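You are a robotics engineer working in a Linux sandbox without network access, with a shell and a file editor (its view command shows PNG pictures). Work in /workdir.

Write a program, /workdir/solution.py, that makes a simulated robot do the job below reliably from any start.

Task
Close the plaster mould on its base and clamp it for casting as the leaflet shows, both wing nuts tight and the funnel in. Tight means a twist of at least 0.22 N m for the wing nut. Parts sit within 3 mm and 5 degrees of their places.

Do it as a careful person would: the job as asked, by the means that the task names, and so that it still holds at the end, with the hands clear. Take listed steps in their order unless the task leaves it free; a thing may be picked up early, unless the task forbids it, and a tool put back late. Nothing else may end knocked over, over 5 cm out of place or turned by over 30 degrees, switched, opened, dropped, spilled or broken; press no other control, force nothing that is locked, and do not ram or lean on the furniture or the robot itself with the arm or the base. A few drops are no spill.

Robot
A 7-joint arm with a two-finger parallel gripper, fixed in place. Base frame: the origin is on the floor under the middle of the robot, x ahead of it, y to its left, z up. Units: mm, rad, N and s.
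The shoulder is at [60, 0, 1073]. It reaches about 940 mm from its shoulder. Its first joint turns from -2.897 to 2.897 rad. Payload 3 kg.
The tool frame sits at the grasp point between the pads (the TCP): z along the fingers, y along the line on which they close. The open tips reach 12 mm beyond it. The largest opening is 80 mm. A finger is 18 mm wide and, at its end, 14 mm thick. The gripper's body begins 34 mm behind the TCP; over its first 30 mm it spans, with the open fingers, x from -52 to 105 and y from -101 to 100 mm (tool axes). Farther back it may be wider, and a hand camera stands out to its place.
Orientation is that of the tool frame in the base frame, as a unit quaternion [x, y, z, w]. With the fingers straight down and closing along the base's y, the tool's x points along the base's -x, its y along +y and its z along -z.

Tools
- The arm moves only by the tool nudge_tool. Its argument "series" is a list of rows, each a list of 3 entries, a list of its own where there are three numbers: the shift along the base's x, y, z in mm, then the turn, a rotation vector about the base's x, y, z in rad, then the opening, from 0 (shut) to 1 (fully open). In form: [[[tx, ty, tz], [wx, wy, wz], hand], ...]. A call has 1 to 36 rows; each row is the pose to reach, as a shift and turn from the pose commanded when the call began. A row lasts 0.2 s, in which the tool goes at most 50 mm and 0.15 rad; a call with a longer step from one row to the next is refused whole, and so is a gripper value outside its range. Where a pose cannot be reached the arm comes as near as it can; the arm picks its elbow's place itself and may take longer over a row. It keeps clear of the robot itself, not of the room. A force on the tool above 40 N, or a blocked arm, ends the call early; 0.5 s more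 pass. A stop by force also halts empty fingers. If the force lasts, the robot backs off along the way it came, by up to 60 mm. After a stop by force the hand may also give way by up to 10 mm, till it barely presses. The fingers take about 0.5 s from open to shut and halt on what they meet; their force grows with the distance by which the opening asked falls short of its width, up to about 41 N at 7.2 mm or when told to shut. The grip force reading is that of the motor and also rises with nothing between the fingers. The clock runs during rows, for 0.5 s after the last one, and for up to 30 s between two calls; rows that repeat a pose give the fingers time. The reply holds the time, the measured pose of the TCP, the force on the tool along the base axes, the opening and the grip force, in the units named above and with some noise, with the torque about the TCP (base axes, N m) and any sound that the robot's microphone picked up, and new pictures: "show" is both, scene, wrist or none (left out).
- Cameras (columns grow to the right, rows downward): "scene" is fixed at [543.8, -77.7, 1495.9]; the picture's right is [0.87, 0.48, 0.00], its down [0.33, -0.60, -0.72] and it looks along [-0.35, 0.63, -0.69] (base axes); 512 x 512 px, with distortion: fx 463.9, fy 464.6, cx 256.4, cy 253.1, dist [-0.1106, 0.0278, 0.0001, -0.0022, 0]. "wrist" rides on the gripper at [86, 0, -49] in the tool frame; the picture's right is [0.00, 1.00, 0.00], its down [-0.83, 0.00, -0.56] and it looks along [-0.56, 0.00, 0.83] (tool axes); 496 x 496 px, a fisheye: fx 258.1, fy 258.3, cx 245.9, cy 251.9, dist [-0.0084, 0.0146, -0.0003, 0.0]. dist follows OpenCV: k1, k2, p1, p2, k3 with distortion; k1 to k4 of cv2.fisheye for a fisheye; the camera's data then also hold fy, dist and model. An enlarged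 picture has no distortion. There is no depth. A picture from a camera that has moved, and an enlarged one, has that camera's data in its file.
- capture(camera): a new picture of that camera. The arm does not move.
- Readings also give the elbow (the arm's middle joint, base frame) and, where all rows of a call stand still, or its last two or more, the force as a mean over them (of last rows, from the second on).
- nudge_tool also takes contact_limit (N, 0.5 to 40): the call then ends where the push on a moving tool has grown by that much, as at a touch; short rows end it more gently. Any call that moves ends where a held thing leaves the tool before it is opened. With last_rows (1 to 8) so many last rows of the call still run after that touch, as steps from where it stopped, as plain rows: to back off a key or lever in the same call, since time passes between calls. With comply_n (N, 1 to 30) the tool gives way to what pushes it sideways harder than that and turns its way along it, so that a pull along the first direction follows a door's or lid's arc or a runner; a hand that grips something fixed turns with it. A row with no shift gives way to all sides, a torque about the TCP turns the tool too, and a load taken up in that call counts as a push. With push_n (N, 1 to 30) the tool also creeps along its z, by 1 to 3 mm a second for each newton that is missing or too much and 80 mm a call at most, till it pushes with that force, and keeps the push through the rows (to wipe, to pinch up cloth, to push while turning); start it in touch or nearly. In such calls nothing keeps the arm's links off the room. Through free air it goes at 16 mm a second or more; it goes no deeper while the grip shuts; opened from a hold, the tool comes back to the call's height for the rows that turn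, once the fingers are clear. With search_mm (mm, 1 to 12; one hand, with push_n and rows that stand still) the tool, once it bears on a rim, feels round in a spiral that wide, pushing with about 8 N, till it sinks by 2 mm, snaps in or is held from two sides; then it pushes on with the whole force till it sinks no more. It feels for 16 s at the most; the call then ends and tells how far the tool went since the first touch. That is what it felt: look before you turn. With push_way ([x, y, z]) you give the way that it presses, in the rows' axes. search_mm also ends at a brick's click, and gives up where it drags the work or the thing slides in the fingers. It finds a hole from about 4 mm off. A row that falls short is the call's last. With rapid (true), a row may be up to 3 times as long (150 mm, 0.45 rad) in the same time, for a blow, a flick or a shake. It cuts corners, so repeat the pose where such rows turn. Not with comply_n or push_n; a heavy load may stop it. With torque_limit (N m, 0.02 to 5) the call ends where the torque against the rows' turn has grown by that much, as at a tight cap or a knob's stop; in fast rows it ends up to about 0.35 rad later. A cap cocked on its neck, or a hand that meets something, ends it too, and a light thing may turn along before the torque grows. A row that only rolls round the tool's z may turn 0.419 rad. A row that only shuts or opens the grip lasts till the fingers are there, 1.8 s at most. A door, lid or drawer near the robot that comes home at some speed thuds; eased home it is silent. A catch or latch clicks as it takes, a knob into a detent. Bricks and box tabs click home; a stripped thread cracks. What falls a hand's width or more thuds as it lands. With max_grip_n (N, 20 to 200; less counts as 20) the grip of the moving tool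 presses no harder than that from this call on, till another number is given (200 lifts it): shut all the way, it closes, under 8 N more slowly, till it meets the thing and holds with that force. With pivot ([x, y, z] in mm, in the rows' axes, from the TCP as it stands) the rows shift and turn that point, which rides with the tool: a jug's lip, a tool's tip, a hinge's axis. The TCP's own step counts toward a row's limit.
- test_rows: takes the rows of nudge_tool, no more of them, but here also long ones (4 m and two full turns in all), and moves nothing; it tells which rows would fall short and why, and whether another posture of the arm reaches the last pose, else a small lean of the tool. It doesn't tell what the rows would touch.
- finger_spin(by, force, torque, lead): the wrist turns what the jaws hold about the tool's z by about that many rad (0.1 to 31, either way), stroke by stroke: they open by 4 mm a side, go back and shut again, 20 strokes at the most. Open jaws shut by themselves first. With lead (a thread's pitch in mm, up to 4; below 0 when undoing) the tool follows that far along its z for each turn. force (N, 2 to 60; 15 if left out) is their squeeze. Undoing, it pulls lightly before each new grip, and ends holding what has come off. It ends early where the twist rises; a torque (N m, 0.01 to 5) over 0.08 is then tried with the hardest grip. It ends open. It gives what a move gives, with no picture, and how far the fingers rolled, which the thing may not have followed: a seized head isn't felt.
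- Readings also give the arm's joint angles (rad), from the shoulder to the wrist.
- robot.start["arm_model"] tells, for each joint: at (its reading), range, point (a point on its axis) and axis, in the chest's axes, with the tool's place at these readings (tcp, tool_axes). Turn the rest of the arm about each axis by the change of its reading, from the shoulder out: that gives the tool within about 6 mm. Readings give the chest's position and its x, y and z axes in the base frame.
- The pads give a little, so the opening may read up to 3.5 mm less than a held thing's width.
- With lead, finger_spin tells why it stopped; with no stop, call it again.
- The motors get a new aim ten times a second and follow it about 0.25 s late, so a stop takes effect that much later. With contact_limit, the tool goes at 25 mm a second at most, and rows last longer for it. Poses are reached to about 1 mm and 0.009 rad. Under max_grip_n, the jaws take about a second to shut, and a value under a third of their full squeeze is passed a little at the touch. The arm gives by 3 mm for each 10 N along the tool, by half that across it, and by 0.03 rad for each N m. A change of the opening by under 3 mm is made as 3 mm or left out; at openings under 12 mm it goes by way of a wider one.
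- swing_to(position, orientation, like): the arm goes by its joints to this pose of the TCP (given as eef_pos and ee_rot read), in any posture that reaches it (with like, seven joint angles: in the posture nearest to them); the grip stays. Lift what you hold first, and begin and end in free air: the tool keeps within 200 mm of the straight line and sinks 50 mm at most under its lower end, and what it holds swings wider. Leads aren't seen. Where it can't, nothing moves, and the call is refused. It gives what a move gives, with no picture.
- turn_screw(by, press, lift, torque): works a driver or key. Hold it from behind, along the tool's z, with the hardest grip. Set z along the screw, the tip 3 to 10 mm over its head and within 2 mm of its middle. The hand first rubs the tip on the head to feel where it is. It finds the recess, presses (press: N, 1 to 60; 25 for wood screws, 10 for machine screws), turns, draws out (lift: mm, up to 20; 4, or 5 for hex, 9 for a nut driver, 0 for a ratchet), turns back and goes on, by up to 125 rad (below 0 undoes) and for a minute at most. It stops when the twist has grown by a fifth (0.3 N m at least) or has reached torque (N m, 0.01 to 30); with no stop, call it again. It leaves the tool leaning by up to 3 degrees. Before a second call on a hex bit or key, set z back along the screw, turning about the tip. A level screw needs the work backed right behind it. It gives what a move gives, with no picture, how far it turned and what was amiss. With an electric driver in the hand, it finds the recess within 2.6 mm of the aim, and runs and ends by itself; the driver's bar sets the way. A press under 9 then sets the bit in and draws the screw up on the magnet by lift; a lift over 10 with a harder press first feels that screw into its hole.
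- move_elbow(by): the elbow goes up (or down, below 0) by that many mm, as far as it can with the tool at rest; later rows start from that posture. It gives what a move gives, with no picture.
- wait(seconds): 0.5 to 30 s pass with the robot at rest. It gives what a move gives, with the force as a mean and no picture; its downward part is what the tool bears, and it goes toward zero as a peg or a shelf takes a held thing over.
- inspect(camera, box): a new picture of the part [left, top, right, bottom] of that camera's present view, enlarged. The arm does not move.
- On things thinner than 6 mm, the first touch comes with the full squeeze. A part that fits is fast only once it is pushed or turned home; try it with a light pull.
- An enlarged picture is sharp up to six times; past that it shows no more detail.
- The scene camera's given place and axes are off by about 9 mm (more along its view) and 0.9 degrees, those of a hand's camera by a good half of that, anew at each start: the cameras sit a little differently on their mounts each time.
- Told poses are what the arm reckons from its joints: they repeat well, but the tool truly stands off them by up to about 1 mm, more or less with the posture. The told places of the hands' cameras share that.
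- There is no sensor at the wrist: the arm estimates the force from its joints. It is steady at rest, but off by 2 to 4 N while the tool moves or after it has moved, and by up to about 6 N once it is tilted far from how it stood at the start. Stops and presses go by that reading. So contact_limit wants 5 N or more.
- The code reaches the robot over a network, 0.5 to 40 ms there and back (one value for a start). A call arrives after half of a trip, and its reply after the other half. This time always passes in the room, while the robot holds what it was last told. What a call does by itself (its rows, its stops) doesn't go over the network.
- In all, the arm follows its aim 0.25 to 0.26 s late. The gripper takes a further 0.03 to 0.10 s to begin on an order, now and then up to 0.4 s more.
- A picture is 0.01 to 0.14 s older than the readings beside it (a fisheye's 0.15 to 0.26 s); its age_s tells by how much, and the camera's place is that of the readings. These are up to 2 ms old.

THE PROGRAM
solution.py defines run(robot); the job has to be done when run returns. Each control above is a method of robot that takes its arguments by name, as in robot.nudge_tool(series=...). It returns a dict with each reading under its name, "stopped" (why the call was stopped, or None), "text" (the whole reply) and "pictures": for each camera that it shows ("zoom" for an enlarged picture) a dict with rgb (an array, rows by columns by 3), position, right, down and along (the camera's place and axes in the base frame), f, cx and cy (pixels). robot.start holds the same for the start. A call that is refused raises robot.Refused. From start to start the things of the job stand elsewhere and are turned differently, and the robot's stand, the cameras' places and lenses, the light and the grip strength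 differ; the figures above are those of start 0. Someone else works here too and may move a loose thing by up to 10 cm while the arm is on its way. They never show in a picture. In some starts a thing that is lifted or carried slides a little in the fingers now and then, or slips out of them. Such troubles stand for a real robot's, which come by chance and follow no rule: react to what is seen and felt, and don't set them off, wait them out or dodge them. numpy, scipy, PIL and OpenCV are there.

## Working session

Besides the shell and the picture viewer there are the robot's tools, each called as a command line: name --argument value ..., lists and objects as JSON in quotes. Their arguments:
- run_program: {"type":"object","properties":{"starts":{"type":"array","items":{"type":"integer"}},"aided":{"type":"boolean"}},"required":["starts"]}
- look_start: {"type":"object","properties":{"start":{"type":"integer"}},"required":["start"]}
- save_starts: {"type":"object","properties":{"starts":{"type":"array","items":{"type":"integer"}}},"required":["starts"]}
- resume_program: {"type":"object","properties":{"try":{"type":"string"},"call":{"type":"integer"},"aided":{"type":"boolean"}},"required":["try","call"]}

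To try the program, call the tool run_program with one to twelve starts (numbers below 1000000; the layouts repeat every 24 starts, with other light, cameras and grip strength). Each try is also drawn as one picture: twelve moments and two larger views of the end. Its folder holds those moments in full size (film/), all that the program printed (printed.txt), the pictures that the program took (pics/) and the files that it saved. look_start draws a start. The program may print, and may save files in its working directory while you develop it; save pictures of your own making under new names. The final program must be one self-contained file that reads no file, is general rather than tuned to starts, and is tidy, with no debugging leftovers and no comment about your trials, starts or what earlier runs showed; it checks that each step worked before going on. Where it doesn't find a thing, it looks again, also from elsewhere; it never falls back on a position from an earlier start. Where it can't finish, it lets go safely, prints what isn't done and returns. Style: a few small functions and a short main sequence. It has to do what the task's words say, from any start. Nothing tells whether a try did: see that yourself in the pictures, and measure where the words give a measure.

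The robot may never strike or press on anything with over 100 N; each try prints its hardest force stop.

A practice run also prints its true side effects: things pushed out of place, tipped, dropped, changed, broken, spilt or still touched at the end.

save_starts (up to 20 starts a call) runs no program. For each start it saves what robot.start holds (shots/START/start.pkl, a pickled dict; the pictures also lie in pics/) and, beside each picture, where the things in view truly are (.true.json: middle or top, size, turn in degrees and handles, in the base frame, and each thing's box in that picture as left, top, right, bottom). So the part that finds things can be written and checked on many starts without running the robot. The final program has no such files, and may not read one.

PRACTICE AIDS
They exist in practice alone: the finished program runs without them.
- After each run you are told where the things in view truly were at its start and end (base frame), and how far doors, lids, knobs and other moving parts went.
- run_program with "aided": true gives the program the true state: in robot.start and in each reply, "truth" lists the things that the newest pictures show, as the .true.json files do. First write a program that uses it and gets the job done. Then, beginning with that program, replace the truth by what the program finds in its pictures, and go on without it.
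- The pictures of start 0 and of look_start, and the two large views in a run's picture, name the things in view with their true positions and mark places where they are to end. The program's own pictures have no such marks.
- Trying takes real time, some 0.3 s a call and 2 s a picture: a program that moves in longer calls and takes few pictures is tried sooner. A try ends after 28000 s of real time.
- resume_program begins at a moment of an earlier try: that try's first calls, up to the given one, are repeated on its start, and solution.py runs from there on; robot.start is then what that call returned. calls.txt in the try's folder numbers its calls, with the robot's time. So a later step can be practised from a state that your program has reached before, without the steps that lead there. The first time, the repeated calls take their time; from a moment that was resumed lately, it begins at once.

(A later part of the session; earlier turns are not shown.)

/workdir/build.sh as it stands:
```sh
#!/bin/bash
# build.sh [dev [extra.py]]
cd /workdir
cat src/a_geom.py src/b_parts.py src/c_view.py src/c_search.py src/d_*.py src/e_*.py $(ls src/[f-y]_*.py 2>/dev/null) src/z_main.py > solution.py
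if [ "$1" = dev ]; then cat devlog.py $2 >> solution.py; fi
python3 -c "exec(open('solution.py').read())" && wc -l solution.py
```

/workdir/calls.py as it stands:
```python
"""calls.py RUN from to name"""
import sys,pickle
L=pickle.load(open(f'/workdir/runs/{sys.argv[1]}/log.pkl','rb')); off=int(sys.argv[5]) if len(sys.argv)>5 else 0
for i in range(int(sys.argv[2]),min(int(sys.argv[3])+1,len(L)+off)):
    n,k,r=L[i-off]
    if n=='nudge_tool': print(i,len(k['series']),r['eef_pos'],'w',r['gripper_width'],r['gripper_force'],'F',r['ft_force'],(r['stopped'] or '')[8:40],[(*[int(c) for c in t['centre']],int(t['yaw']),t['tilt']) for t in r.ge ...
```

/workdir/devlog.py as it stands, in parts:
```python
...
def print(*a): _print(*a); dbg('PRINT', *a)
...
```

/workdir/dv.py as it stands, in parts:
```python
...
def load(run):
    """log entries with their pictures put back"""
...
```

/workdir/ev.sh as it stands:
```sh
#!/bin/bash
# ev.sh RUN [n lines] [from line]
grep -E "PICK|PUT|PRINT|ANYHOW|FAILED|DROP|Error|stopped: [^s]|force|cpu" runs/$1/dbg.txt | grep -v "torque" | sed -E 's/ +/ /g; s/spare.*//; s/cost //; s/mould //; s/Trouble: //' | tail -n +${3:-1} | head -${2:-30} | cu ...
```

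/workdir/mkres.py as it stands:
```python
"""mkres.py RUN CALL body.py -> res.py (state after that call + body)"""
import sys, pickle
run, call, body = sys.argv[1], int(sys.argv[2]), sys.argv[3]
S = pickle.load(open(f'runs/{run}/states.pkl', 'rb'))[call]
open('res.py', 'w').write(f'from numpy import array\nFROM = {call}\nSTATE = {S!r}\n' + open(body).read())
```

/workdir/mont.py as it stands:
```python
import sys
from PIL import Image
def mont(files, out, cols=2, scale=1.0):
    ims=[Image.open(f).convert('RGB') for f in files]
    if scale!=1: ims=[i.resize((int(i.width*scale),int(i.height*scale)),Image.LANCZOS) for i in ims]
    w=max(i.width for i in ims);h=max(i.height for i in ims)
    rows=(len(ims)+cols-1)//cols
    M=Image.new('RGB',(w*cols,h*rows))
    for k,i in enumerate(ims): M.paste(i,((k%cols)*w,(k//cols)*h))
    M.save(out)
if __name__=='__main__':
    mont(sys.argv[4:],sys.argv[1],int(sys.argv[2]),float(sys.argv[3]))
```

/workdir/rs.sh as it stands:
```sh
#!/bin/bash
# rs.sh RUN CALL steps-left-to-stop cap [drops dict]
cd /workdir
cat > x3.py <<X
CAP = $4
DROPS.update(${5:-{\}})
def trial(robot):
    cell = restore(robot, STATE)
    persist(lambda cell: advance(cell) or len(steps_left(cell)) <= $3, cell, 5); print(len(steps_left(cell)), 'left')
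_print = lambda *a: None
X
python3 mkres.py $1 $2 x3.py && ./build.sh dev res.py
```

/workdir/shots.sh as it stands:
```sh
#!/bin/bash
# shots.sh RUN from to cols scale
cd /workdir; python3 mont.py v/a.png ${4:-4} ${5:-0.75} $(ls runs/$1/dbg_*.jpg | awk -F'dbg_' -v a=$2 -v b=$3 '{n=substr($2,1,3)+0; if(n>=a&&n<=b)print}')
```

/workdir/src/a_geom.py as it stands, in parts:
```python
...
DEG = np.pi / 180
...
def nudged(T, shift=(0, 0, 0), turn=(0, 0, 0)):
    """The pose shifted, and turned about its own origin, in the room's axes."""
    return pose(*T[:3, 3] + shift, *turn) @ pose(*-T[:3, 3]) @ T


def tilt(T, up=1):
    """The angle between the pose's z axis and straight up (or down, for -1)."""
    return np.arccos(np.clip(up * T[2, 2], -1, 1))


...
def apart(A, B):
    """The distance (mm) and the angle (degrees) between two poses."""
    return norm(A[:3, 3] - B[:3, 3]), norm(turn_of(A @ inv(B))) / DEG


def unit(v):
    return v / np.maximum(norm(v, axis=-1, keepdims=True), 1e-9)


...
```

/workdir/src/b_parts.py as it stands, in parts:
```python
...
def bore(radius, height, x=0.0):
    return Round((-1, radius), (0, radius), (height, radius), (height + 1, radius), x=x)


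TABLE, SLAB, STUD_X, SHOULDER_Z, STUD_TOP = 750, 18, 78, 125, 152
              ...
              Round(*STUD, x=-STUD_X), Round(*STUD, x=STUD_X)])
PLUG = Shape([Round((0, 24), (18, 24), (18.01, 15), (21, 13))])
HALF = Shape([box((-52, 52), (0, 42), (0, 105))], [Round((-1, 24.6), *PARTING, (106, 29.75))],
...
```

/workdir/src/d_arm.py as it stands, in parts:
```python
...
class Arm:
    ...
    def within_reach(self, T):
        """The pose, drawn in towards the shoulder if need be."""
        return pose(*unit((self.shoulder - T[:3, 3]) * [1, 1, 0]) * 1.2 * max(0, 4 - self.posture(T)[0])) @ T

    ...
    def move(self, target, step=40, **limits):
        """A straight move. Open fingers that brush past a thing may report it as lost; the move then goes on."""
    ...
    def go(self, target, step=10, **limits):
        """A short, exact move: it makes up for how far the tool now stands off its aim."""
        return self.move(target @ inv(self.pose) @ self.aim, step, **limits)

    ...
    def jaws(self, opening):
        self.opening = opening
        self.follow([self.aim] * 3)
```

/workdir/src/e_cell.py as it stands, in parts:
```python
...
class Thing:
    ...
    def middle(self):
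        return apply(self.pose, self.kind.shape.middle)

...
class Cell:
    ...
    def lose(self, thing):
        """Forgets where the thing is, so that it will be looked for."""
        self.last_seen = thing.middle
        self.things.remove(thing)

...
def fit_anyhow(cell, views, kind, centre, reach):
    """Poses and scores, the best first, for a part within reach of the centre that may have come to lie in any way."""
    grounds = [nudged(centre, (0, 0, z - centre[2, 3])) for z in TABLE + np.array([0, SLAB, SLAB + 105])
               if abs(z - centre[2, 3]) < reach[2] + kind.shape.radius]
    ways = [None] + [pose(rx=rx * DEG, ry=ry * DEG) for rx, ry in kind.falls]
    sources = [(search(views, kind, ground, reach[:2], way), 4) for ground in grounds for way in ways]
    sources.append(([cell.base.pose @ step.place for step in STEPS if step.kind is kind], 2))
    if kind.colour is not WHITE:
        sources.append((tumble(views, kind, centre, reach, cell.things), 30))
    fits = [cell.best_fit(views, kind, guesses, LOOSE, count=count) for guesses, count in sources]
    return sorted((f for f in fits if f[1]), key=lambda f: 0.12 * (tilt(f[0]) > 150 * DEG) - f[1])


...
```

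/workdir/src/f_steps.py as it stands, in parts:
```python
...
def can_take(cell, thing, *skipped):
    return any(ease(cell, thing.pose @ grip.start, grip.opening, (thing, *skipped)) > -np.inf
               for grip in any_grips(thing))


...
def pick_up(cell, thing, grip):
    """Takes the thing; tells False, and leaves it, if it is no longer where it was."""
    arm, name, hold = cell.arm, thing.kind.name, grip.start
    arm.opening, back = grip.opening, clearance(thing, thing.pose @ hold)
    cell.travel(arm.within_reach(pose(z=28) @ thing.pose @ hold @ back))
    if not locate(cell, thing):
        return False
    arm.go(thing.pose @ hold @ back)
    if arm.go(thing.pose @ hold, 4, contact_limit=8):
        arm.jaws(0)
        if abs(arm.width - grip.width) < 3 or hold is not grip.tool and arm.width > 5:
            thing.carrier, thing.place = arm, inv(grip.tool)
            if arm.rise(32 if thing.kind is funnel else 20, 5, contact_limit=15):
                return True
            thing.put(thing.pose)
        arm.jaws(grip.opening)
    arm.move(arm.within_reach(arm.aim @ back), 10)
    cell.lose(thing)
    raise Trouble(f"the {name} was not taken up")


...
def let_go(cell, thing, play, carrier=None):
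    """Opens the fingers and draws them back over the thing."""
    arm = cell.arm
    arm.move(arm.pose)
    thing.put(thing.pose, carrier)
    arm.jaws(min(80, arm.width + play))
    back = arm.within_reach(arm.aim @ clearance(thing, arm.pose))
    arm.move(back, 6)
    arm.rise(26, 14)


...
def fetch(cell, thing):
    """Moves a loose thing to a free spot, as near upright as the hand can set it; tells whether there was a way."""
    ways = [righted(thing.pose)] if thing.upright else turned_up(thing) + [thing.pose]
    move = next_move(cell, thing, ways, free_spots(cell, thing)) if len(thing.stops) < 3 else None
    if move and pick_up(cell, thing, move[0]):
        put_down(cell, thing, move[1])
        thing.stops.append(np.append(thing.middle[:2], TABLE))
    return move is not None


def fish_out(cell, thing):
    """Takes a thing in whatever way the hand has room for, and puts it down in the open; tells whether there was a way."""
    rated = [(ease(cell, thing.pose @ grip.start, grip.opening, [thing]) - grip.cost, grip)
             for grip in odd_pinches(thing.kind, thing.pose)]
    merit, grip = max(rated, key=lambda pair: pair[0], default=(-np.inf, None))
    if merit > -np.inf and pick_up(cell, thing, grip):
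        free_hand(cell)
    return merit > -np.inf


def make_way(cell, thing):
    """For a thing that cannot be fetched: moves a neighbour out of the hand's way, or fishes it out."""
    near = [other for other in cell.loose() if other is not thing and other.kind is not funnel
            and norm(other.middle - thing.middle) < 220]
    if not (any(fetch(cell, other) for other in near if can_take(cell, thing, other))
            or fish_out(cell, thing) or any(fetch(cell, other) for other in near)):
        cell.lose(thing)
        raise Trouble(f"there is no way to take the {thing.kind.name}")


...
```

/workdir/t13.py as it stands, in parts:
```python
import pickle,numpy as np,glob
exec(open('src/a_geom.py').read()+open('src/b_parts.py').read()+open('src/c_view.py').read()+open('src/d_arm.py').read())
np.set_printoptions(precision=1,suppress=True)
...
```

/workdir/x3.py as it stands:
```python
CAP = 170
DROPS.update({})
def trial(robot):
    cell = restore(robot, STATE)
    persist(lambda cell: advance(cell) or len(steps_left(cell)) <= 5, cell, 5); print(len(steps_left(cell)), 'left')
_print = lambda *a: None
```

```bash
cd /workdir && ls runs | tr '\n' ' ' | cut -c1-1500; echo; time python3 t1.py 018_start0 018_start1 018_start3 018_start4 018_start5 018_start6 018_start7 018_start8 018_start9 018_start10 026_start51 > a.txt; grep -c PICK a.txt; grep -E "start|TROUBLE|PUT|took|room [0-7]$" a.txt | cut -c1-120; ./rs.sh 026_start32 209 5 260
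```

```text
002_start0 003_start1 004_start1 005_start1 006_start1 007_start0 007_start1 007_start3 007_start5 007_start7 007_start8 008_start10 008_start11 008_start2 008_start4 008_start6 008_start9 009_start11 010_start11 010_start2 010_start4 011_start11 012_start11 013_start11 014_start11 015_start11 016_start11 017_start2 017_start6 017_start9 018_start0 018_start1 018_start10 018_start3 018_start4 018_start5 018_start6 018_start7 018_start8 018_start9 019_start9 020_start9 021_start9 022_start9 023_start9 024_start24 024_start25 024_start28 024_start29 024_start30 024_start32 024_start34 026_start28 026_start32 026_start49 026_start51 027_start32 

136
018_start0 23
   PUT [163.5 132.9 -18. ] yaw -128.0 tilt 0.0 tool [165.8 101.9  69. ] yaw -128.0 tilt 0.0
   PICK bar cost 4.0 lean 0 w 38 [-110.3 -128.9   -3.5] yaw -0.9 tilt 0.0 room 7
   PUT [-200. -120.  -18.] yaw 163.9 tilt 0.0 tool [-200.  -120.     4.6] yaw 73.9 tilt 12.0
   PICK wing nut cost 4.5 lean 0 w 40 [-151.9   -4.3   36. ] yaw 14.2 tilt 36.0 room 5
   PUT [-180. -120.  -18.] yaw 164.2 tilt 0.0 tool [-180. -120.    6.] yaw 74.2 tilt 36.0
018_start1 19
018_start3 19
   PUT [-160.  100.  -18.] yaw -0.0 tilt 0.0 tool [-160.   100.    -1.9] yaw 30.0 tilt 12.0
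   PICK plug cost 0.0 lean 0 w 48 [-160.  100.   -4.] yaw 15.0 tilt 0.0 room 6
   PUT [221.   19.9 -18. ] yaw 89.9 tilt 0.0 tool [200.1  43.   69. ] yaw -90.1 tilt 0.0
   PICK mould half cost 0.0 lean 0 w 34 [196.   20.   80.5] yaw -90.1 tilt 0.0 room 7
   PUT [-180. -100.  -18.] yaw 91.2 tilt 0.0 tool [-180.  -100.     5.6] yaw 1.2 tilt 24.0
018_start4 19
   PUT [-209.5   61.3  -18. ] yaw -26.8 tilt 0.0 tool [-179.5   69.6   69. ] yaw -26.8 tilt 0.0
   PUT [-168.5 -137.6  -18. ] yaw 33.2 tilt 0.0 tool [-182.2 -116.7   81. ] yaw 33.2 tilt 0.0
   PUT [-180. -100.  -18.] yaw 96.4 tilt 0.0 tool [-180.  -100.     5.6] yaw 6.4 tilt 24.0
018_start5 21
   PUT [-326.1 -140.1  -18. ] yaw -16.8 tilt 0.0 tool [-298.  -126.7   72. ] yaw -16.8 tilt 36.0
   PUT [322.1 160.9 -18. ] yaw 174.2 tilt 0.0 tool [319.6 136.   81. ] yaw -5.8 tilt 0.0
   PUT [-180. -100.  -18.] yaw -94.2 tilt 0.0 tool [-180.  -100.     5.6] yaw -4.2 tilt 24.0
018_start6 19
   PUT [161.8  30.5 -18. ] yaw -120.1 tilt 0.0 tool [191.5  39.9  69. ] yaw 59.9 tilt 0.0
   PUT [-140. -120.  -18.] yaw -150.9 tilt 0.0 tool [-140.  -120.     5.6] yaw 119.1 tilt 24.0
   PICK wing nut cost 0.0 lean 0 w 40 [-140.  -120.     3.2] yaw -60.9 tilt 0.0 room 5
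018_start7 19
   PUT [169.3  41.9 -18. ] yaw -30.7 tilt 0.0 tool [199.8  48.2  71.6] yaw -30.7 tilt 24.0
   PUT [165.7 -24.6 -18. ] yaw -137.2 tilt 0.0 tool [196.9 -24.4  69. ] yaw -137.2 tilt 0.0
018_start8 19
   PUT [-200.3   74.7  -18. ] yaw -75.4 tilt 0.0 tool [-176.1   81.    81. ] yaw 104.6 tilt 0.0
   PICK plug cost 10.0 lean 9 w 48 [-297.1   84.8    3.1] yaw 75.0 tilt 25.5 room 3
   PUT [-320. -120.  -18.] yaw 0.0 tilt 0.0 tool [-320.  -120.     3.1] yaw 75.0 tilt 24.0
   PICK mould half cost 0.0 lean 0 w 34 [181.1  42.7  81. ] yaw -62.9 tilt 0.0 room 2
   PICK bar cost 4.5 lean 0 w 38 [  80.  -128.    -1.9] yaw 177.8 tilt 12.0 room 6
   PUT [-200. -120.  -18.] yaw 153.0 tilt 0.0 tool [-200.  -120.     5.6] yaw 63.0 tilt 24.0
   PICK wing nut cost 0.0 lean 0 w 40 [-200.  -120.     3.3] yaw -117.0 tilt 0.0 room 3
018_start9 21
   PUT [319.4  19.  -18. ] yaw -1.7 tilt 0.0 tool [343.   39.3  69. ] yaw -1.7 tilt 0.0
   PUT [-237.6 -131.5  -18. ] yaw -56.8 tilt 0.0 tool [-207.4 -139.2   71.6] yaw -56.8 tilt 24.0
018_start10 21
   PICK plug cost 0.0 lean 0 w 48 [-301.8   81.1   -3.5] yaw -15.0 tilt 0.0 room 7
   PICK wing nut cost 4.5 lean 0 w 40 [-145.9   -2.3   36. ] yaw -1.9 tilt 36.0 room 4
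   PUT [-260. -100.  -18.] yaw 148.1 tilt 0.0 tool [-260. -100.    6.] yaw 58.1 tilt 36.0
   PUT [-200.  100.  -18.] yaw 116.3 tilt 0.0 tool [-200.   100.     4.6] yaw 26.3 tilt 12.0
026_start51 19
   PUT [-160.  100.  -18.] yaw -0.0 tilt 0.0 tool [-160.   100.    -1.9] yaw 30.0 tilt 12.0
   PICK plug cost 0.0 lean 0 w 48 [-160.   100.    -3.5] yaw -150.0 tilt 0.0 room 6
   PUT [221.  20. -18.] yaw 89.9 tilt 0.0 tool [200.  43.  69.] yaw -90.1 tilt 0.0
   PICK mould half cost 0.0 lean 0 w 34 [196.  20.  81.] yaw -90.1 tilt 0.0 room 7
   PUT [-180. -100.  -18.] yaw 90.4 tilt 0.0 tool [-180.  -100.     5.6] yaw 0.4 tilt 24.0
1561 solution.py
real	1m4.620s
user	1m4.690s
sys	0m0.060s
```

resume_program --try "026_start32" --call 209 --aided true

```text
start 32: the program ran to its end; ended at 855 s after 180 calls; force stops 0; side effects: none; picture: runs/028_start32/film.png
truly, at the start (base frame, mm): plaster foot plug middle [211.0, 802.0, 761.0], turned 19.0 degrees; plaster mould half middle [303.0, 721.0, 802.0], turned 150.0 degrees; plaster mould half middle [513.0, 435.0, 802.0], turned -108.0 degrees; mould yoke middle [560.0, 307.0, 773.0], turned 149.0 degrees; mould yoke middle [595.0, 507.0, 773.0], turned -109.0 degrees; plaster collar middle [143.0, 579.0, 763.0], turned -97.0 degrees; clamp bar middle [285.0, 429.0, 758.0], turned -47.0 degrees; slip funnel middle [133.0, 727.0, 788.0], turned 138.0 degrees; wing nut middle [179.0, 686.0, 791.0], turned 48.0 degrees; wing nut middle [214.0, 654.0, 791.0], turned 48.0 degrees; red picture tile middle [622.0, 106.0, 757.0], turned 140.0 degrees; blue picture tile middle [686.0, 177.0, 757.0], turned -140.0 degrees; casting base middle [361.0, 530.0, 835.0], turned -45.0 degrees; orange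 picture tile middle [693.0, 42.0, 757.0], turned 55.0 degrees
truly, at the end (base frame, mm): plaster mould half middle [375.0, 543.0, 820.0], turned -45.0 degrees; plaster mould half middle [348.0, 517.0, 820.0], turned 135.0 degrees; mould yoke middle [390.0, 501.0, 864.0], turned 135.0 degrees; mould yoke middle [332.0, 559.0, 864.0], turned -45.0 degrees; plaster collar middle [143.0, 579.0, 763.0], turned -97.0 degrees; clamp bar middle [285.0, 429.0, 758.0], turned -47.0 degrees; slip funnel middle [133.0, 727.0, 788.0], turned 138.0 degrees; wing nut middle [179.0, 686.0, 791.0], turned 48.0 degrees; wing nut middle [214.0, 654.0, 791.0], turned 48.0 degrees; casting base middle [361.0, 530.0, 835.0], turned -45.0 degrees; funnel rest middle [170.0, 694.0, 768.0], turned -42.0 degrees; leaflet middle [572.0, 781.0, 883.0], turned -47.0 degrees
truly, parts that move: spares box back clip turns from 0 (shut) to 120 (open) degrees: 0 at the start, 0 to 0 on the way, 0 at the end
```

```bash
cd /workdir && ./ev.sh 028_start32 40 | cut -c1-125; grep -c . runs/028_start32/dbg.txt
```

```text
[210] PICK yoke 0.0 lean 0 w 16 [200.1 21. 26.2] yaw 22.3 tilt 0.1 room 30 
[228] PICK yoke 1.2 lean 0 w 9 [191.6 94.2 -4.2] yaw 28.2 tilt 5.3 room 18 
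[235] PUT yoke [320.7 91.1 -2.9] yaw -168.2 tilt 89.7 tool [324.5 39.8 3.1] yaw 28.2 tilt 5.3 room 30
[257] ANYHOW yoke 3 reach 44 score 0.83 next 0.48 [321.6 90.9 -10.2] yaw -144.1 tilt 90.2 7s | true off [ 0.2 -0.1 -1.1] tilt
[257] PICK yoke 2.3 lean 0 w 9 [328.7 41.4 -1.2] yaw -152.0 tilt 25.2 room 16 
[264] PUT yoke [303.7 79.9 -9.7] yaw -2.0 tilt 9.0 tool [307.1 32.7 8.3] yaw 178.0 tilt 56.0 room 7
[285] ANYHOW yoke 3 reach 44 score 0.80 next 0.53 [321.8 77.8 -10.2] yaw -12.5 tilt 90.1 7s | true off [-0.3 -0.2 -1. ] tilt 
[285] PICK yoke 2.3 lean 0 w 9 [301.1 123.3 -1.2] yaw -175.4 tilt 25.1 room 16 
[293] PUT yoke [303.3 78.4 -9.7] yaw 154.6 tilt 9.0 tool [328.1 118.7 8.3] yaw 154.6 tilt 56.0 room 7
[314] ANYHOW yoke 3 reach 44 score 0.80 next 0.53 [317.7 67.7 -9.7] yaw 152.1 tilt 91.4 7s | true off [-0.6 0. -1.1] tilt 90
[314] PICK yoke 1.0 lean 0 w 9 [326.5 116.9 -3.3] yaw -29.9 tilt 5.3 room 30 
[321] PUT yoke [323.5 80. -1.8] yaw -177.8 tilt 91.4 tool [306.5 127. 2.9] yaw 0.1 tilt 5.3 room 30
[342] ANYHOW yoke 3 reach 44 score 0.79 next 0.49 [323.3 80.3 -10.7] yaw 167.8 tilt 90.3 7s | true off [-0.4 -0.2 -1.6] tilt 
[342] PICK yoke 2.3 lean 0 w 9 [306.1 127.2 -1.4] yaw -179.7 tilt 24.7 room 17 
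[350] PUT yoke [303.2 78.2 -9.7] yaw -29.7 tilt 9.0 tool [330.7 116.6 8.2] yaw 150.4 tilt 56.6 room 6
[371] ANYHOW yoke 3 reach 44 score 0.90 next 0.67 [302.7 78.3 -18.9] yaw -27.8 tilt 0.3 7s | true off [-0.5 -0.6 -1.3] tilt 0
[371] PICK yoke 0.0 lean 0 w 16 [318.4 107.5 29.9] yaw 62.2 tilt 0.3 room 30 
[389] PRINT 5 left
[389] cpu 87
48
```

```bash
cd /workdir && python3 - <<'E'
import pickle,numpy as np
L=pickle.load(open('runs/028_start32/log.pkl','rb'))
for i in list(range(265,274))+list(range(294,303))+list(range(351,360)):
    n,k,r=L[i-209]
    s=k.get('series')
    print(i,n[:7],len(s) if s else '', r.get('eef_pos'),'w',r.get('gripper_width'),'F',r.get('ft_force'),(r.get('stopped') or '')[8:30],[(np.round(t['centre']).tolist(),t['tilt']) for t in r.get('truth') or [] if 'yoke' in t['name'] and t['centre'][2]<830])
E
grep grasp runs/028_start32/dbg.txt; ./shots.sh 028_start32 264 353 5 0.5; ls runs/028_start32/dbg_*
```

```text
265 nudge_t 18 [600.7, 336.5, 793.2] w 8.3 F [0.0, -2.0, -2.9]  [([630.0, 374.0, 798.0], 9)]
266 capture  None w None F None  [([630.0, 374.0, 798.0], 9)]
267 inspect  None w None F None  [([630.0, 374.0, 798.0], 9)]
268 nudge_t 11 [600.7, 336.9, 769.8] w 8.3 F [0.2, -2.0, 0.4]  [([630.0, 375.0, 775.0], 9)]
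269 nudge_t 2 [599.6, 335.9, 769.9] w 8.3 F [-0.1, -1.5, -0.1]  [([629.0, 374.0, 775.0], 9)]
270 nudge_t 3 [599.7, 335.9, 769.9] w 22.1 F [-0.7, -0.9, -0.6]  [([630.0, 372.0, 774.0], 2)]
271 nudge_t 15 [646.4, 285.8, 816.9] w 22.1 F [-1.8, 0.7, -1.7]  [([626.0, 374.0, 758.0], 90)]
272 nudge_t 3 [647.2, 285.7, 843.1] w 22.1 F [-1.2, -1.0, -1.9]  [([626.0, 374.0, 758.0], 90)]
273 nudge_t 19 [619.9, 386.8, 1009.4] w 70.4 F [-0.6, -1.5, -1.2]  [([626.0, 374.0, 758.0], 90)]
294 nudge_t 18 [676.0, 382.8, 792.7] w 8.3 F [0.8, -1.2, -1.9]  [([629.0, 374.0, 798.0], 9)]
295 capture  None w None F None  [([629.0, 374.0, 798.0], 9)]
296 inspect  None w None F None  [([629.0, 374.0, 798.0], 9)]
297 nudge_t 10 [676.2, 383.0, 770.4] w 8.3 F [-0.4, -0.8, 0.1]  [([629.0, 375.0, 776.0], 9)]
298 nudge_t 2 [674.9, 382.2, 770.6] w 8.3 F [0.0, -1.4, -0.8]  [([628.0, 374.0, 776.0], 9)]
299 nudge_t 3 [675.3, 382.2, 769.6] w 22.1 F [0.4, -2.5, -1.0]  [([629.0, 371.0, 774.0], 0)]
300 nudge_t 16 [698.2, 314.9, 818.2] w 22.1 F [-1.2, -0.9, -1.4]  [([628.0, 377.0, 758.0], 90)]
301 nudge_t 3 [699.0, 315.0, 844.6] w 22.1 F [0.9, -0.4, -2.0]  [([628.0, 377.0, 758.0], 90)]
302 nudge_t 19 [619.7, 387.1, 1009.9] w 70.4 F [0.0, -1.6, 0.0]  [([628.0, 377.0, 758.0], 90)]
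351 nudge_t 18 [677.3, 380.2, 793.5] w 8.3 F [1.3, -1.2, -1.5]  [([630.0, 375.0, 800.0], 9)]
352 capture  None w None F None  [([630.0, 375.0, 800.0], 9)]
353 inspect  None w None F None  [([630.0, 375.0, 800.0], 9)]
354 nudge_t 11 [677.5, 379.4, 770.0] w 8.3 F [0.0, -2.7, -0.2]  [([630.0, 375.0, 776.0], 9)]
355 nudge_t 2 [677.3, 379.6, 769.0] w 8.3 F [0.9, -1.8, 0.2]  [([630.0, 375.0, 775.0], 9)]
356 nudge_t 3 [677.2, 379.8, 770.1] w 22.1 F [-0.2, -1.8, -0.4]  [([631.0, 373.0, 773.0], 0)]
357 nudge_t 16 [697.1, 310.1, 816.8] w 22.1 F [-0.9, -0.5, -1.1]  [([631.0, 373.0, 773.0], 0)]
358 nudge_t 3 [696.7, 310.5, 842.8] w 22.1 F [-0.4, -2.0, -2.2]  [([631.0, 373.0, 773.0], 0)]
359 nudge_t 19 [622.3, 387.7, 1009.3] w 69.8 F [1.3, -2.4, -0.1]  [([631.0, 373.0, 773.0], 0)]
[220] grasp yoke [-0.9  0.1  0. ] [ 0.2  0.  -0. ] 0.90 w 15.4 
[238] grasp yoke [-1.3 -0.  -0.2] [ 0.1  1.1 -0. ] 0.86 w 8.3 
[267] grasp yoke [-1.3  0.2  0.4] [ 0.2  0.6 -0.1] 0.84 w 8.3 
[296] grasp yoke [-0.8  0.   0.4] [ 0.2  0.2 -0. ] 0.90 w 8.3 
[324] grasp yoke [-0.4  0.1  0.2] [-0.1 -0.7 -0.1] 0.90 w 8.3 
[353] grasp yoke [-0.3 -0.   0. ] [0.1 0.5 0. ] 0.91 w 8.3 
[381] grasp yoke [-0.2  0.  -0.1] [ 0.1  0.  -0.2] 0.93 w 15.4 
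runs/028_start32/dbg_212_000.jpg
runs/028_start32/dbg_213_001.jpg
runs/028_start32/dbg_220_002.jpg
runs/028_start32/dbg_228_003.jpg
runs/028_start32/dbg_230_004.jpg
runs/028_start32/dbg_231_005.jpg
runs/028_start32/dbg_238_006.jpg
runs/028_start32/dbg_257_007.jpg
runs/028_start32/dbg_259_008.jpg
runs/028_start32/dbg_260_009.jpg
runs/028_start32/dbg_267_010.jpg
runs/028_start32/dbg_285_011.jpg
runs/028_start32/dbg_288_012.jpg
runs/028_start32/dbg_289_013.jpg
runs/028_start32/dbg_296_014.jpg
runs/028_start32/dbg_314_015.jpg
runs/028_start32/dbg_316_016.jpg
runs/028_start32/dbg_317_017.jpg
runs/028_start32/dbg_324_018.jpg
runs/028_start32/dbg_342_019.jpg
runs/028_start32/dbg_345_020.jpg
runs/028_start32/dbg_346_021.jpg
runs/028_start32/dbg_353_022.jpg
runs/028_start32/dbg_371_023.jpg
runs/028_start32/dbg_373_024.jpg
runs/028_start32/dbg_374_025.jpg
runs/028_start32/dbg_381_026.jpg
runs/028_start32/dbg_389_027.jpg
```

```bash
cd /workdir && cat > ed.py <<'E'
def sub(f,a,b):
    f='/workdir/src/'+f if '/' not in f else f
    s=open(f).read(); assert s.count(a)==1,(f,a,s.count(a)); open(f,'w').write(s.replace(a,b))
E
python3 - <<'E'
from ed import sub
sub('f_steps.py','''    """Opens the fingers and draws them back over the thing."""''','''    """Opens the fingers and draws them back over the thing; from under a yoke's bridge they first come out level."""''')
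sub('f_steps.py','''    arm.jaws(min(80, arm.width + play))
''','''    arm.jaws(min(80, arm.width + play))
    if thing.kind is yoke and tilt(arm.pose, -1) > 40 * DEG:
        arm.move(nudged(arm.aim, -24 * unit(arm.aim[:3, 2] * [1, 1, 0])), 6)
''')
E
./rs.sh 026_start49 28 9 200
```

```text
1563 solution.py
```

resume_program --try "026_start49" --call 28 --aided true

```text
start 49: the program ran to its end; ended at 590 s after 163 calls; force stops 0; side effects: none; picture: runs/029_start49/film.png
truly, at the start (base frame, mm): plaster foot plug middle [427.0, 661.0, 761.0], turned -130.0 degrees; plaster mould half middle [289.0, 748.0, 802.0], turned 176.0 degrees; plaster mould half middle [647.0, 397.0, 802.0], turned -53.0 degrees; mould yoke middle [488.0, 234.0, 773.0], turned 35.0 degrees; mould yoke middle [552.0, 318.0, 773.0], turned -149.0 degrees; plaster collar middle [201.0, 468.0, 763.0], turned 48.0 degrees; clamp bar middle [327.0, 340.0, 758.0], turned 148.0 degrees; slip funnel middle [152.0, 624.0, 788.0], turned 148.0 degrees; wing nut middle [205.0, 592.0, 791.0], turned 58.0 degrees; wing nut middle [246.0, 567.0, 791.0], turned 58.0 degrees; casting base middle [396.0, 495.0, 835.0], turned -45.0 degrees; funnel rest middle [195.0, 598.0, 768.0], turned -32.0 degrees
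truly, at the end (base frame, mm): plaster foot plug middle [396.0, 495.0, 779.0], turned -22.0 degrees; plaster mould half middle [213.0, 738.0, 802.0], turned 177.0 degrees; plaster mould half middle [647.0, 397.0, 802.0], turned -53.0 degrees; plaster collar middle [201.0, 468.0, 763.0], turned 48.0 degrees; clamp bar middle [327.0, 340.0, 758.0], turned 148.0 degrees; slip funnel middle [152.0, 624.0, 788.0], turned 148.0 degrees; wing nut middle [292.0, 704.0, 761.0], turned 60.0 degrees; wing nut middle [183.0, 536.0, 761.0], turned -2.0 degrees; casting base middle [396.0, 495.0, 835.0], turned -45.0 degrees; funnel rest middle [195.0, 598.0, 768.0], turned -32.0 degrees; leaflet middle [598.0, 758.0, 883.0], turned -59.0 degrees
truly, parts that move: spares box back clip turns from 0 (shut) to 120 (open) degrees: 0 at the start, 0 to 0 on the way, 0 at the end
```

```bash
cd /workdir && ./ev.sh 029_start49 40 | cut -c1-135
```

```text
[37] ANYHOW plug 3 reach 160 score 0.84 next 0.77 [-68.3 104. 7.8] yaw 0.0 tilt 149.4 12s | true off [-1.5 -1.2 -4.4] tilt 31
[43] ANYHOW plug 3 reach 33 score 0.96 next 0.87 [-68.2 103.9 9. ] yaw -11.2 tilt 148.8 6s | true off [-1.7 -1.4 -3.1] tilt 31
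[43] PICK half 0.0 lean 0 w 34 [-249.1 97. 81. ] yaw -138.9 tilt 0.0 room 30 
[50] PUT half [-253.8 95.8 -18. ] yaw -138.9 tilt 0.0 tool [-237.4 77. 81. ] yaw -138.9 tilt 0.0 room 30
[58] PICK half 0.0 lean 0 w 34 [-238.1 77.6 81. ] yaw -138.9 tilt 0.0 room 30 
[65] PUT half [-313.8 55.8 -18. ] yaw -138.9 tilt 0.0 tool [-297.4 37. 81. ] yaw -138.9 tilt 0.0 room 30
[73] PICK wing nut 0.0 lean 0 w 40 [-156.6 -56.2 33. ] yaw 13.4 tilt 0.0 room 14 
[80] PUT wing nut [-180. 40. -18.] yaw 103.4 tilt 0.0 tool [-180. 40. 3.] yaw 13.4 tilt 0.0 room 13
[88] PICK wing nut 0.0 lean 0 w 40 [-179.7 40.4 3. ] yaw 13.4 tilt 0.0 room 13 
[95] PUT wing nut [-160. 120. -18.] yaw 103.4 tilt 0.0 tool [-160. 120. 3.] yaw 13.4 tilt 0.0 room 19
[103] PICK wing nut 0.0 lean 0 w 40 [-159. 119.6 3. ] yaw 13.4 tilt 0.0 room 18 
[110] PUT wing nut [-180. -120. -18.] yaw 43.4 tilt 0.0 tool [-180. -120. 3.] yaw -46.6 tilt 0.0 room 4
[118] PICK wing nut 0.0 lean 0 w 40 [-203.4 -67.2 33. ] yaw 13.6 tilt 0.0 room 13 
[125] PUT wing nut [-180. 40. -18.] yaw 103.6 tilt 0.0 tool [-180. 40. 3.] yaw 13.6 tilt 0.0 room 13
[126] PRINT the part slipped out of the fingers.
[140] ANYHOW wing nut 3 reach 27 score 0.68 next 0.50 [-221.6 74.5 -18.5] yaw 104.9 tilt 0.4 7s | true off [-0.1 0.1 -0.1] tilt 0
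[140] PICK plug 4.4 lean 0 w 48 [-81.8 103.3 7.5] yaw -114.0 tilt 13.6 room 10 
[149] PUT plug [-164.7 62.7 9.8] yaw 48.4 tilt 148.8 tool [-158.9 59.3 7.5] yaw -54.4 tilt 13.7 room 6
[163] ANYHOW plug 3 reach 160 score 0.74 next 0.78 [-165.8 66.5 -20.5] yaw 0.0 tilt 0.3 12s | true off [-0.3 -0. -3.1] tilt 0
[169] ANYHOW plug 3 reach 33 score 0.82 next 0.86 [-165.7 66.3 -18.2] yaw 45.0 tilt 0.2 5s | true off [-0.3 -0.3 -0.8] tilt 0
[169] PICK plug 0.0 lean 0 w 48 [-165.7 66.3 -3.3] yaw -15.0 tilt 0.2 room 7 
[173] PICK plug 0.0 lean 0 w 48 [-155. 147.2 -3.6] yaw -90.0 tilt 0.2 room 23 
[191] PRINT 9 left
[191] cpu 426
```

```bash
cd /workdir && python3 - <<'E'
from ed import sub
sub('b_parts.py','''(18.01, 15), (21, 13))])''','''(18.01, 15), (21, 13))], [bore(6.5, 7)])''')
sub('e_cell.py','0.12 * (tilt(f[0]) > 150 * DEG)','0.1 * (tilt(f[0]) > 120 * DEG)')
sub('f_steps.py','''    if not (any(fetch(cell, other) for other in near if can_take(cell, thing, other))
            or fish_out(cell, thing) or any(fetch(cell, other) for other in near)):
''','''    in_the_way = [] if can_take(cell, thing) else [other for other in near if can_take(cell, thing, other)]
    if not (any(move_off(cell, other) for other in in_the_way) or fish_out(cell, thing)
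            or any(move_off(cell, other) for other in near)):
''')
sub('f_steps.py','''def fish_out(cell, thing):''','''def move_off(cell, thing):
    thing.stops.append(thing.middle)
    return fetch(cell, thing)


def fish_out(cell, thing):''')
sub('f_steps.py','thing.stops.append(np.append(thing.middle[:2], TABLE))','thing.stops.append(thing.middle)')
E
./rs.sh 026_start49 28 9 200
```

```text
1569 solution.py
```

resume_program --try "026_start49" --call 28 --aided true

```text
start 49: the program ran to its end; ended at 391 s after 115 calls; force stops 0; side effects: none; picture: runs/030_start49/film.png
truly, at the start (base frame, mm): plaster foot plug middle [427.0, 661.0, 761.0], turned -130.0 degrees; plaster mould half middle [289.0, 748.0, 802.0], turned 176.0 degrees; plaster mould half middle [647.0, 397.0, 802.0], turned -53.0 degrees; mould yoke middle [488.0, 234.0, 773.0], turned 35.0 degrees; mould yoke middle [552.0, 318.0, 773.0], turned -149.0 degrees; plaster collar middle [201.0, 468.0, 763.0], turned 48.0 degrees; clamp bar middle [327.0, 340.0, 758.0], turned 148.0 degrees; slip funnel middle [152.0, 624.0, 788.0], turned 148.0 degrees; wing nut middle [205.0, 592.0, 791.0], turned 58.0 degrees; wing nut middle [246.0, 567.0, 791.0], turned 58.0 degrees; casting base middle [396.0, 495.0, 835.0], turned -45.0 degrees; funnel rest middle [195.0, 598.0, 768.0], turned -32.0 degrees
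truly, at the end (base frame, mm): plaster foot plug middle [396.0, 495.0, 779.0], turned -83.0 degrees; plaster mould half middle [289.0, 748.0, 802.0], turned 176.0 degrees; plaster mould half middle [647.0, 397.0, 802.0], turned -53.0 degrees; plaster collar middle [201.0, 468.0, 763.0], turned 48.0 degrees; clamp bar middle [327.0, 340.0, 758.0], turned 148.0 degrees; slip funnel middle [152.0, 624.0, 788.0], turned 148.0 degrees; wing nut middle [205.0, 592.0, 791.0], turned 58.0 degrees; wing nut middle [246.0, 567.0, 791.0], turned 58.0 degrees; casting base middle [396.0, 495.0, 835.0], turned -45.0 degrees; funnel rest middle [195.0, 598.0, 768.0], turned -32.0 degrees; leaflet middle [598.0, 758.0, 883.0], turned -59.0 degrees
```

```bash
cd /workdir && ./ev.sh 030_start49 40 | cut -c1-135
```

```text
[37] ANYHOW plug 3 reach 160 score 0.76 next 0.64 [-68.1 95. -7.4] yaw -172.1 tilt 30.7 15s | true off [-0.3 -0.1 -1.5] tilt 31
[43] ANYHOW plug 3 reach 33 score 0.86 next 0.74 [-68. 94.7 -7.1] yaw -168.3 tilt 31.3 7s | true off [-0.3 -0.4 -1.2] tilt 31
[43] PICK plug 1.1 lean 0 w 48 [-68. 101.4 5.7] yaw -76.5 tilt 16.6 room 5 
[50] PUT plug [-180. 40. -11.] yaw -136.4 tilt 0.0 tool [-180. 40. 2.] yaw -46.4 tilt 15.5 room 5
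[64] ANYHOW plug 3 reach 160 score 0.73 next 0.47 [-179.1 41. -20.8] yaw 0.0 tilt 0.4 12s | true off [ 0.2 0.3 -3.4] tilt 0
[70] ANYHOW plug 3 reach 33 score 0.80 next 0.33 [-179.3 40.5 -18.7] yaw 44.9 tilt 0.1 7s | true off [-0.2 0.1 -1.3] tilt 0
[70] PICK plug 0.0 lean 0 w 48 [-179.3 40.5 -3.3] yaw -45.1 tilt 0.1 room 7 
[74] PICK plug 7.0 lean 9 w 48 [-242.7 -9.1 0.7] yaw -75.1 tilt 9.0 room 5 
[80] PRINT the plug was not taken up.
[86] ANYHOW plug 3 reach 160 score 0.71 next 0.56 [-242.5 -9. -20.7] yaw -0.0 tilt 2.0 14s | true off [ 0.8 -0.1 -3.4] tilt 0
[92] ANYHOW plug 3 reach 33 score 0.81 next 0.67 [-243.5 -9.6 -18.1] yaw 45.0 tilt 0.3 9s | true off [-0. 0.1 -0.7] tilt 0
[92] PICK plug 7.0 lean 9 w 48 [-243.6 -9.5 0.7] yaw -75.0 tilt 8.9 room 4 
[98] PRINT the plug was not taken up.
[104] ANYHOW plug 3 reach 160 score 0.72 next 0.57 [-243.1 -8.9 -20.9] yaw 0.0 tilt 1.3 18s | true off [ 0.5 0.2 -3.5] tilt 0
[110] ANYHOW plug 3 reach 33 score 0.84 next 0.71 [-243.3 -9.4 -18.3] yaw 45.0 tilt 0.2 9s | true off [ 0.2 0.1 -1. ] tilt 0
[110] PICK plug 7.0 lean 9 w 48 [-243.4 -9.3 0.7] yaw -75.0 tilt 8.9 room 4 
[117] PUT plug [-180. 40. -18.] yaw 75.0 tilt 0.0 tool [-180. 40. 0.5] yaw -45.0 tilt 0.0 room 10
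[125] PICK plug 0.0 lean 0 w 48 [-179.4 39.1 -3.5] yaw -45.0 tilt 0.0 room 7 
[143] PRINT 9 left
[143] cpu 121
```

```bash
cd /workdir && python3 calls.py 030_start49 74 81 plug 28; python3 calls.py 030_start49 95 98 plug 28;  python3 calls.py 030_start49 113 117 plug 28; ./shots.sh 030_start49 75 96 4 0.6
```

```text
75 9 [220.8, 657.8, 818.1] w 64.0 0.0 F [2.8, 0.6, 1.0]  [(217, 660, 761, -127, 0)]
78 4 [220.1, 658.7, 789.0] w 64.0 0.1 F [1.6, 0.6, 1.3]  [(217, 660, 761, -127, 0)]
79 7 [217.4, 660.3, 769.2] w 64.0 0.1 F [-1.5, -0.3, 3.5] in row 7: the force on the tool  [(217, 660, 761, -127, 0)]
80 4 [220.2, 658.5, 791.0] w 64.0 0.1 F [-0.5, -0.7, 0.0]  [(217, 660, 761, -127, 0)]
81 18 [202.3, 659.7, 1010.3] w 70.1 0.1 F [0.1, 1.3, 0.2]  [(217, 660, 761, -127, 0)]
96 4 [220.2, 658.3, 790.1] w 64.0 0.1 F [1.3, 0.6, 1.0]  [(217, 660, 761, -127, 0)]
97 7 [217.8, 660.4, 769.4] w 64.0 0.0 F [0.3, -0.7, 1.3] in row 7: the force on the tool  [(217, 660, 761, -127, 0)]
98 4 [221.4, 658.5, 790.9] w 64.0 0.1 F [1.2, -0.5, 1.7]  [(217, 660, 761, -127, 0)]
114 4 [220.6, 658.6, 789.6] w 64.0 0.1 F [1.5, -0.1, -0.4]  [(217, 660, 761, -127, 0)]
115 7 [217.8, 660.2, 769.4] w 64.3 1.2 F [2.7, -1.3, 3.1]  [(217, 660, 761, -127, 0)]
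116 3 [217.7, 660.2, 769.2] w 47.9 33.2 F [2.2, 0.7, 3.7]  [(216, 661, 761, -128, 0)]
117 6 [217.9, 659.9, 787.6] w 47.9 32.8 F [0.0, 0.3, 1.2]  [(216, 660, 779, -128, 0)]
```

View /workdir/v/a.png

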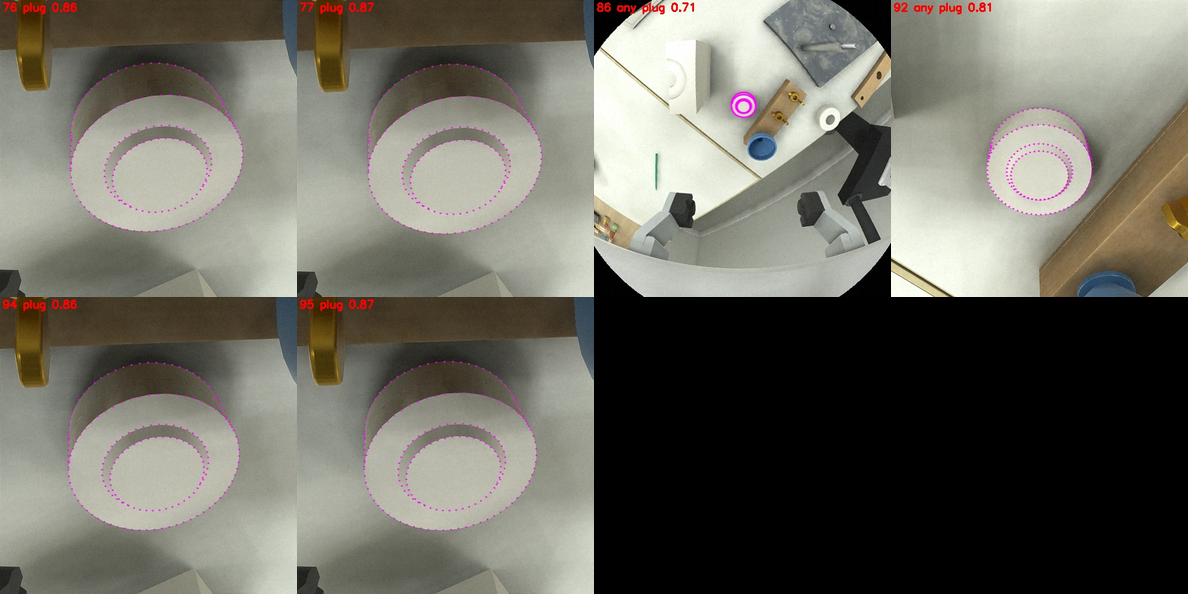

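```bash
cd /workdir && python3 - <<'E'
from ed import sub
sub('f_steps.py','''    if arm.go(thing.pose @ hold, 4, contact_limit=8):
''','''    if arm.go(thing.pose @ hold, 4, contact_limit=8) or apart(arm.pose, thing.pose @ hold)[0] < 2.5:
''')
sub('f_steps.py','''    arm.move(arm.within_reach(arm.aim @ back), 10)
    cell.lose(thing)
''','''    cell.snags.append(arm.aim)
    arm.move(arm.within_reach(arm.aim @ back), 10)
    cell.lose(thing)
''')
E
./build.sh dev; cat summ.py
```

```text
1561 solution.py
"""summ.py NNN: brief of each try of a run_program call"""
import sys, glob, re
for d in sorted(glob.glob(f'/workdir/runs/{sys.argv[1]}_start*'), key=lambda d: int(d.split('start')[-1])):
    L = open(d + '/dbg.txt').read().split('\n'); print('==', d.split('/')[-1], L[-2])
    for l in L:
        odd = any(k in l for k in ('FAILED', 'ANYHOW', 'DROP', 'PRINT', 'Error', 'Trouble')) or ('stopped' in l and 'torque' not in l)
        m = re.match(r'\[\d+\] grasp .*?\[(.*?)\] \[(.*?)\] (\S+)', l)
        if m: odd = max(abs(float(v)) for v in m[1].split()) > 2.5 or max(abs(float(v)) for v in m[2].split()) > 2 or float(m[3]) < 0.72
        m = re.match(r'\[\d+\] PICK .* cost (\S+)', l)
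        if m: odd = float(m[1]) >= 6
        m = re.match(r'\[\d+\] measure base  (\S+) by \[(.*?)\]', l)
        if m: odd = float(m[1]) < .55 or max(abs(float(v)) for v in m[2].split()) > 1.5
        if odd: print('  ', l[:150])
```

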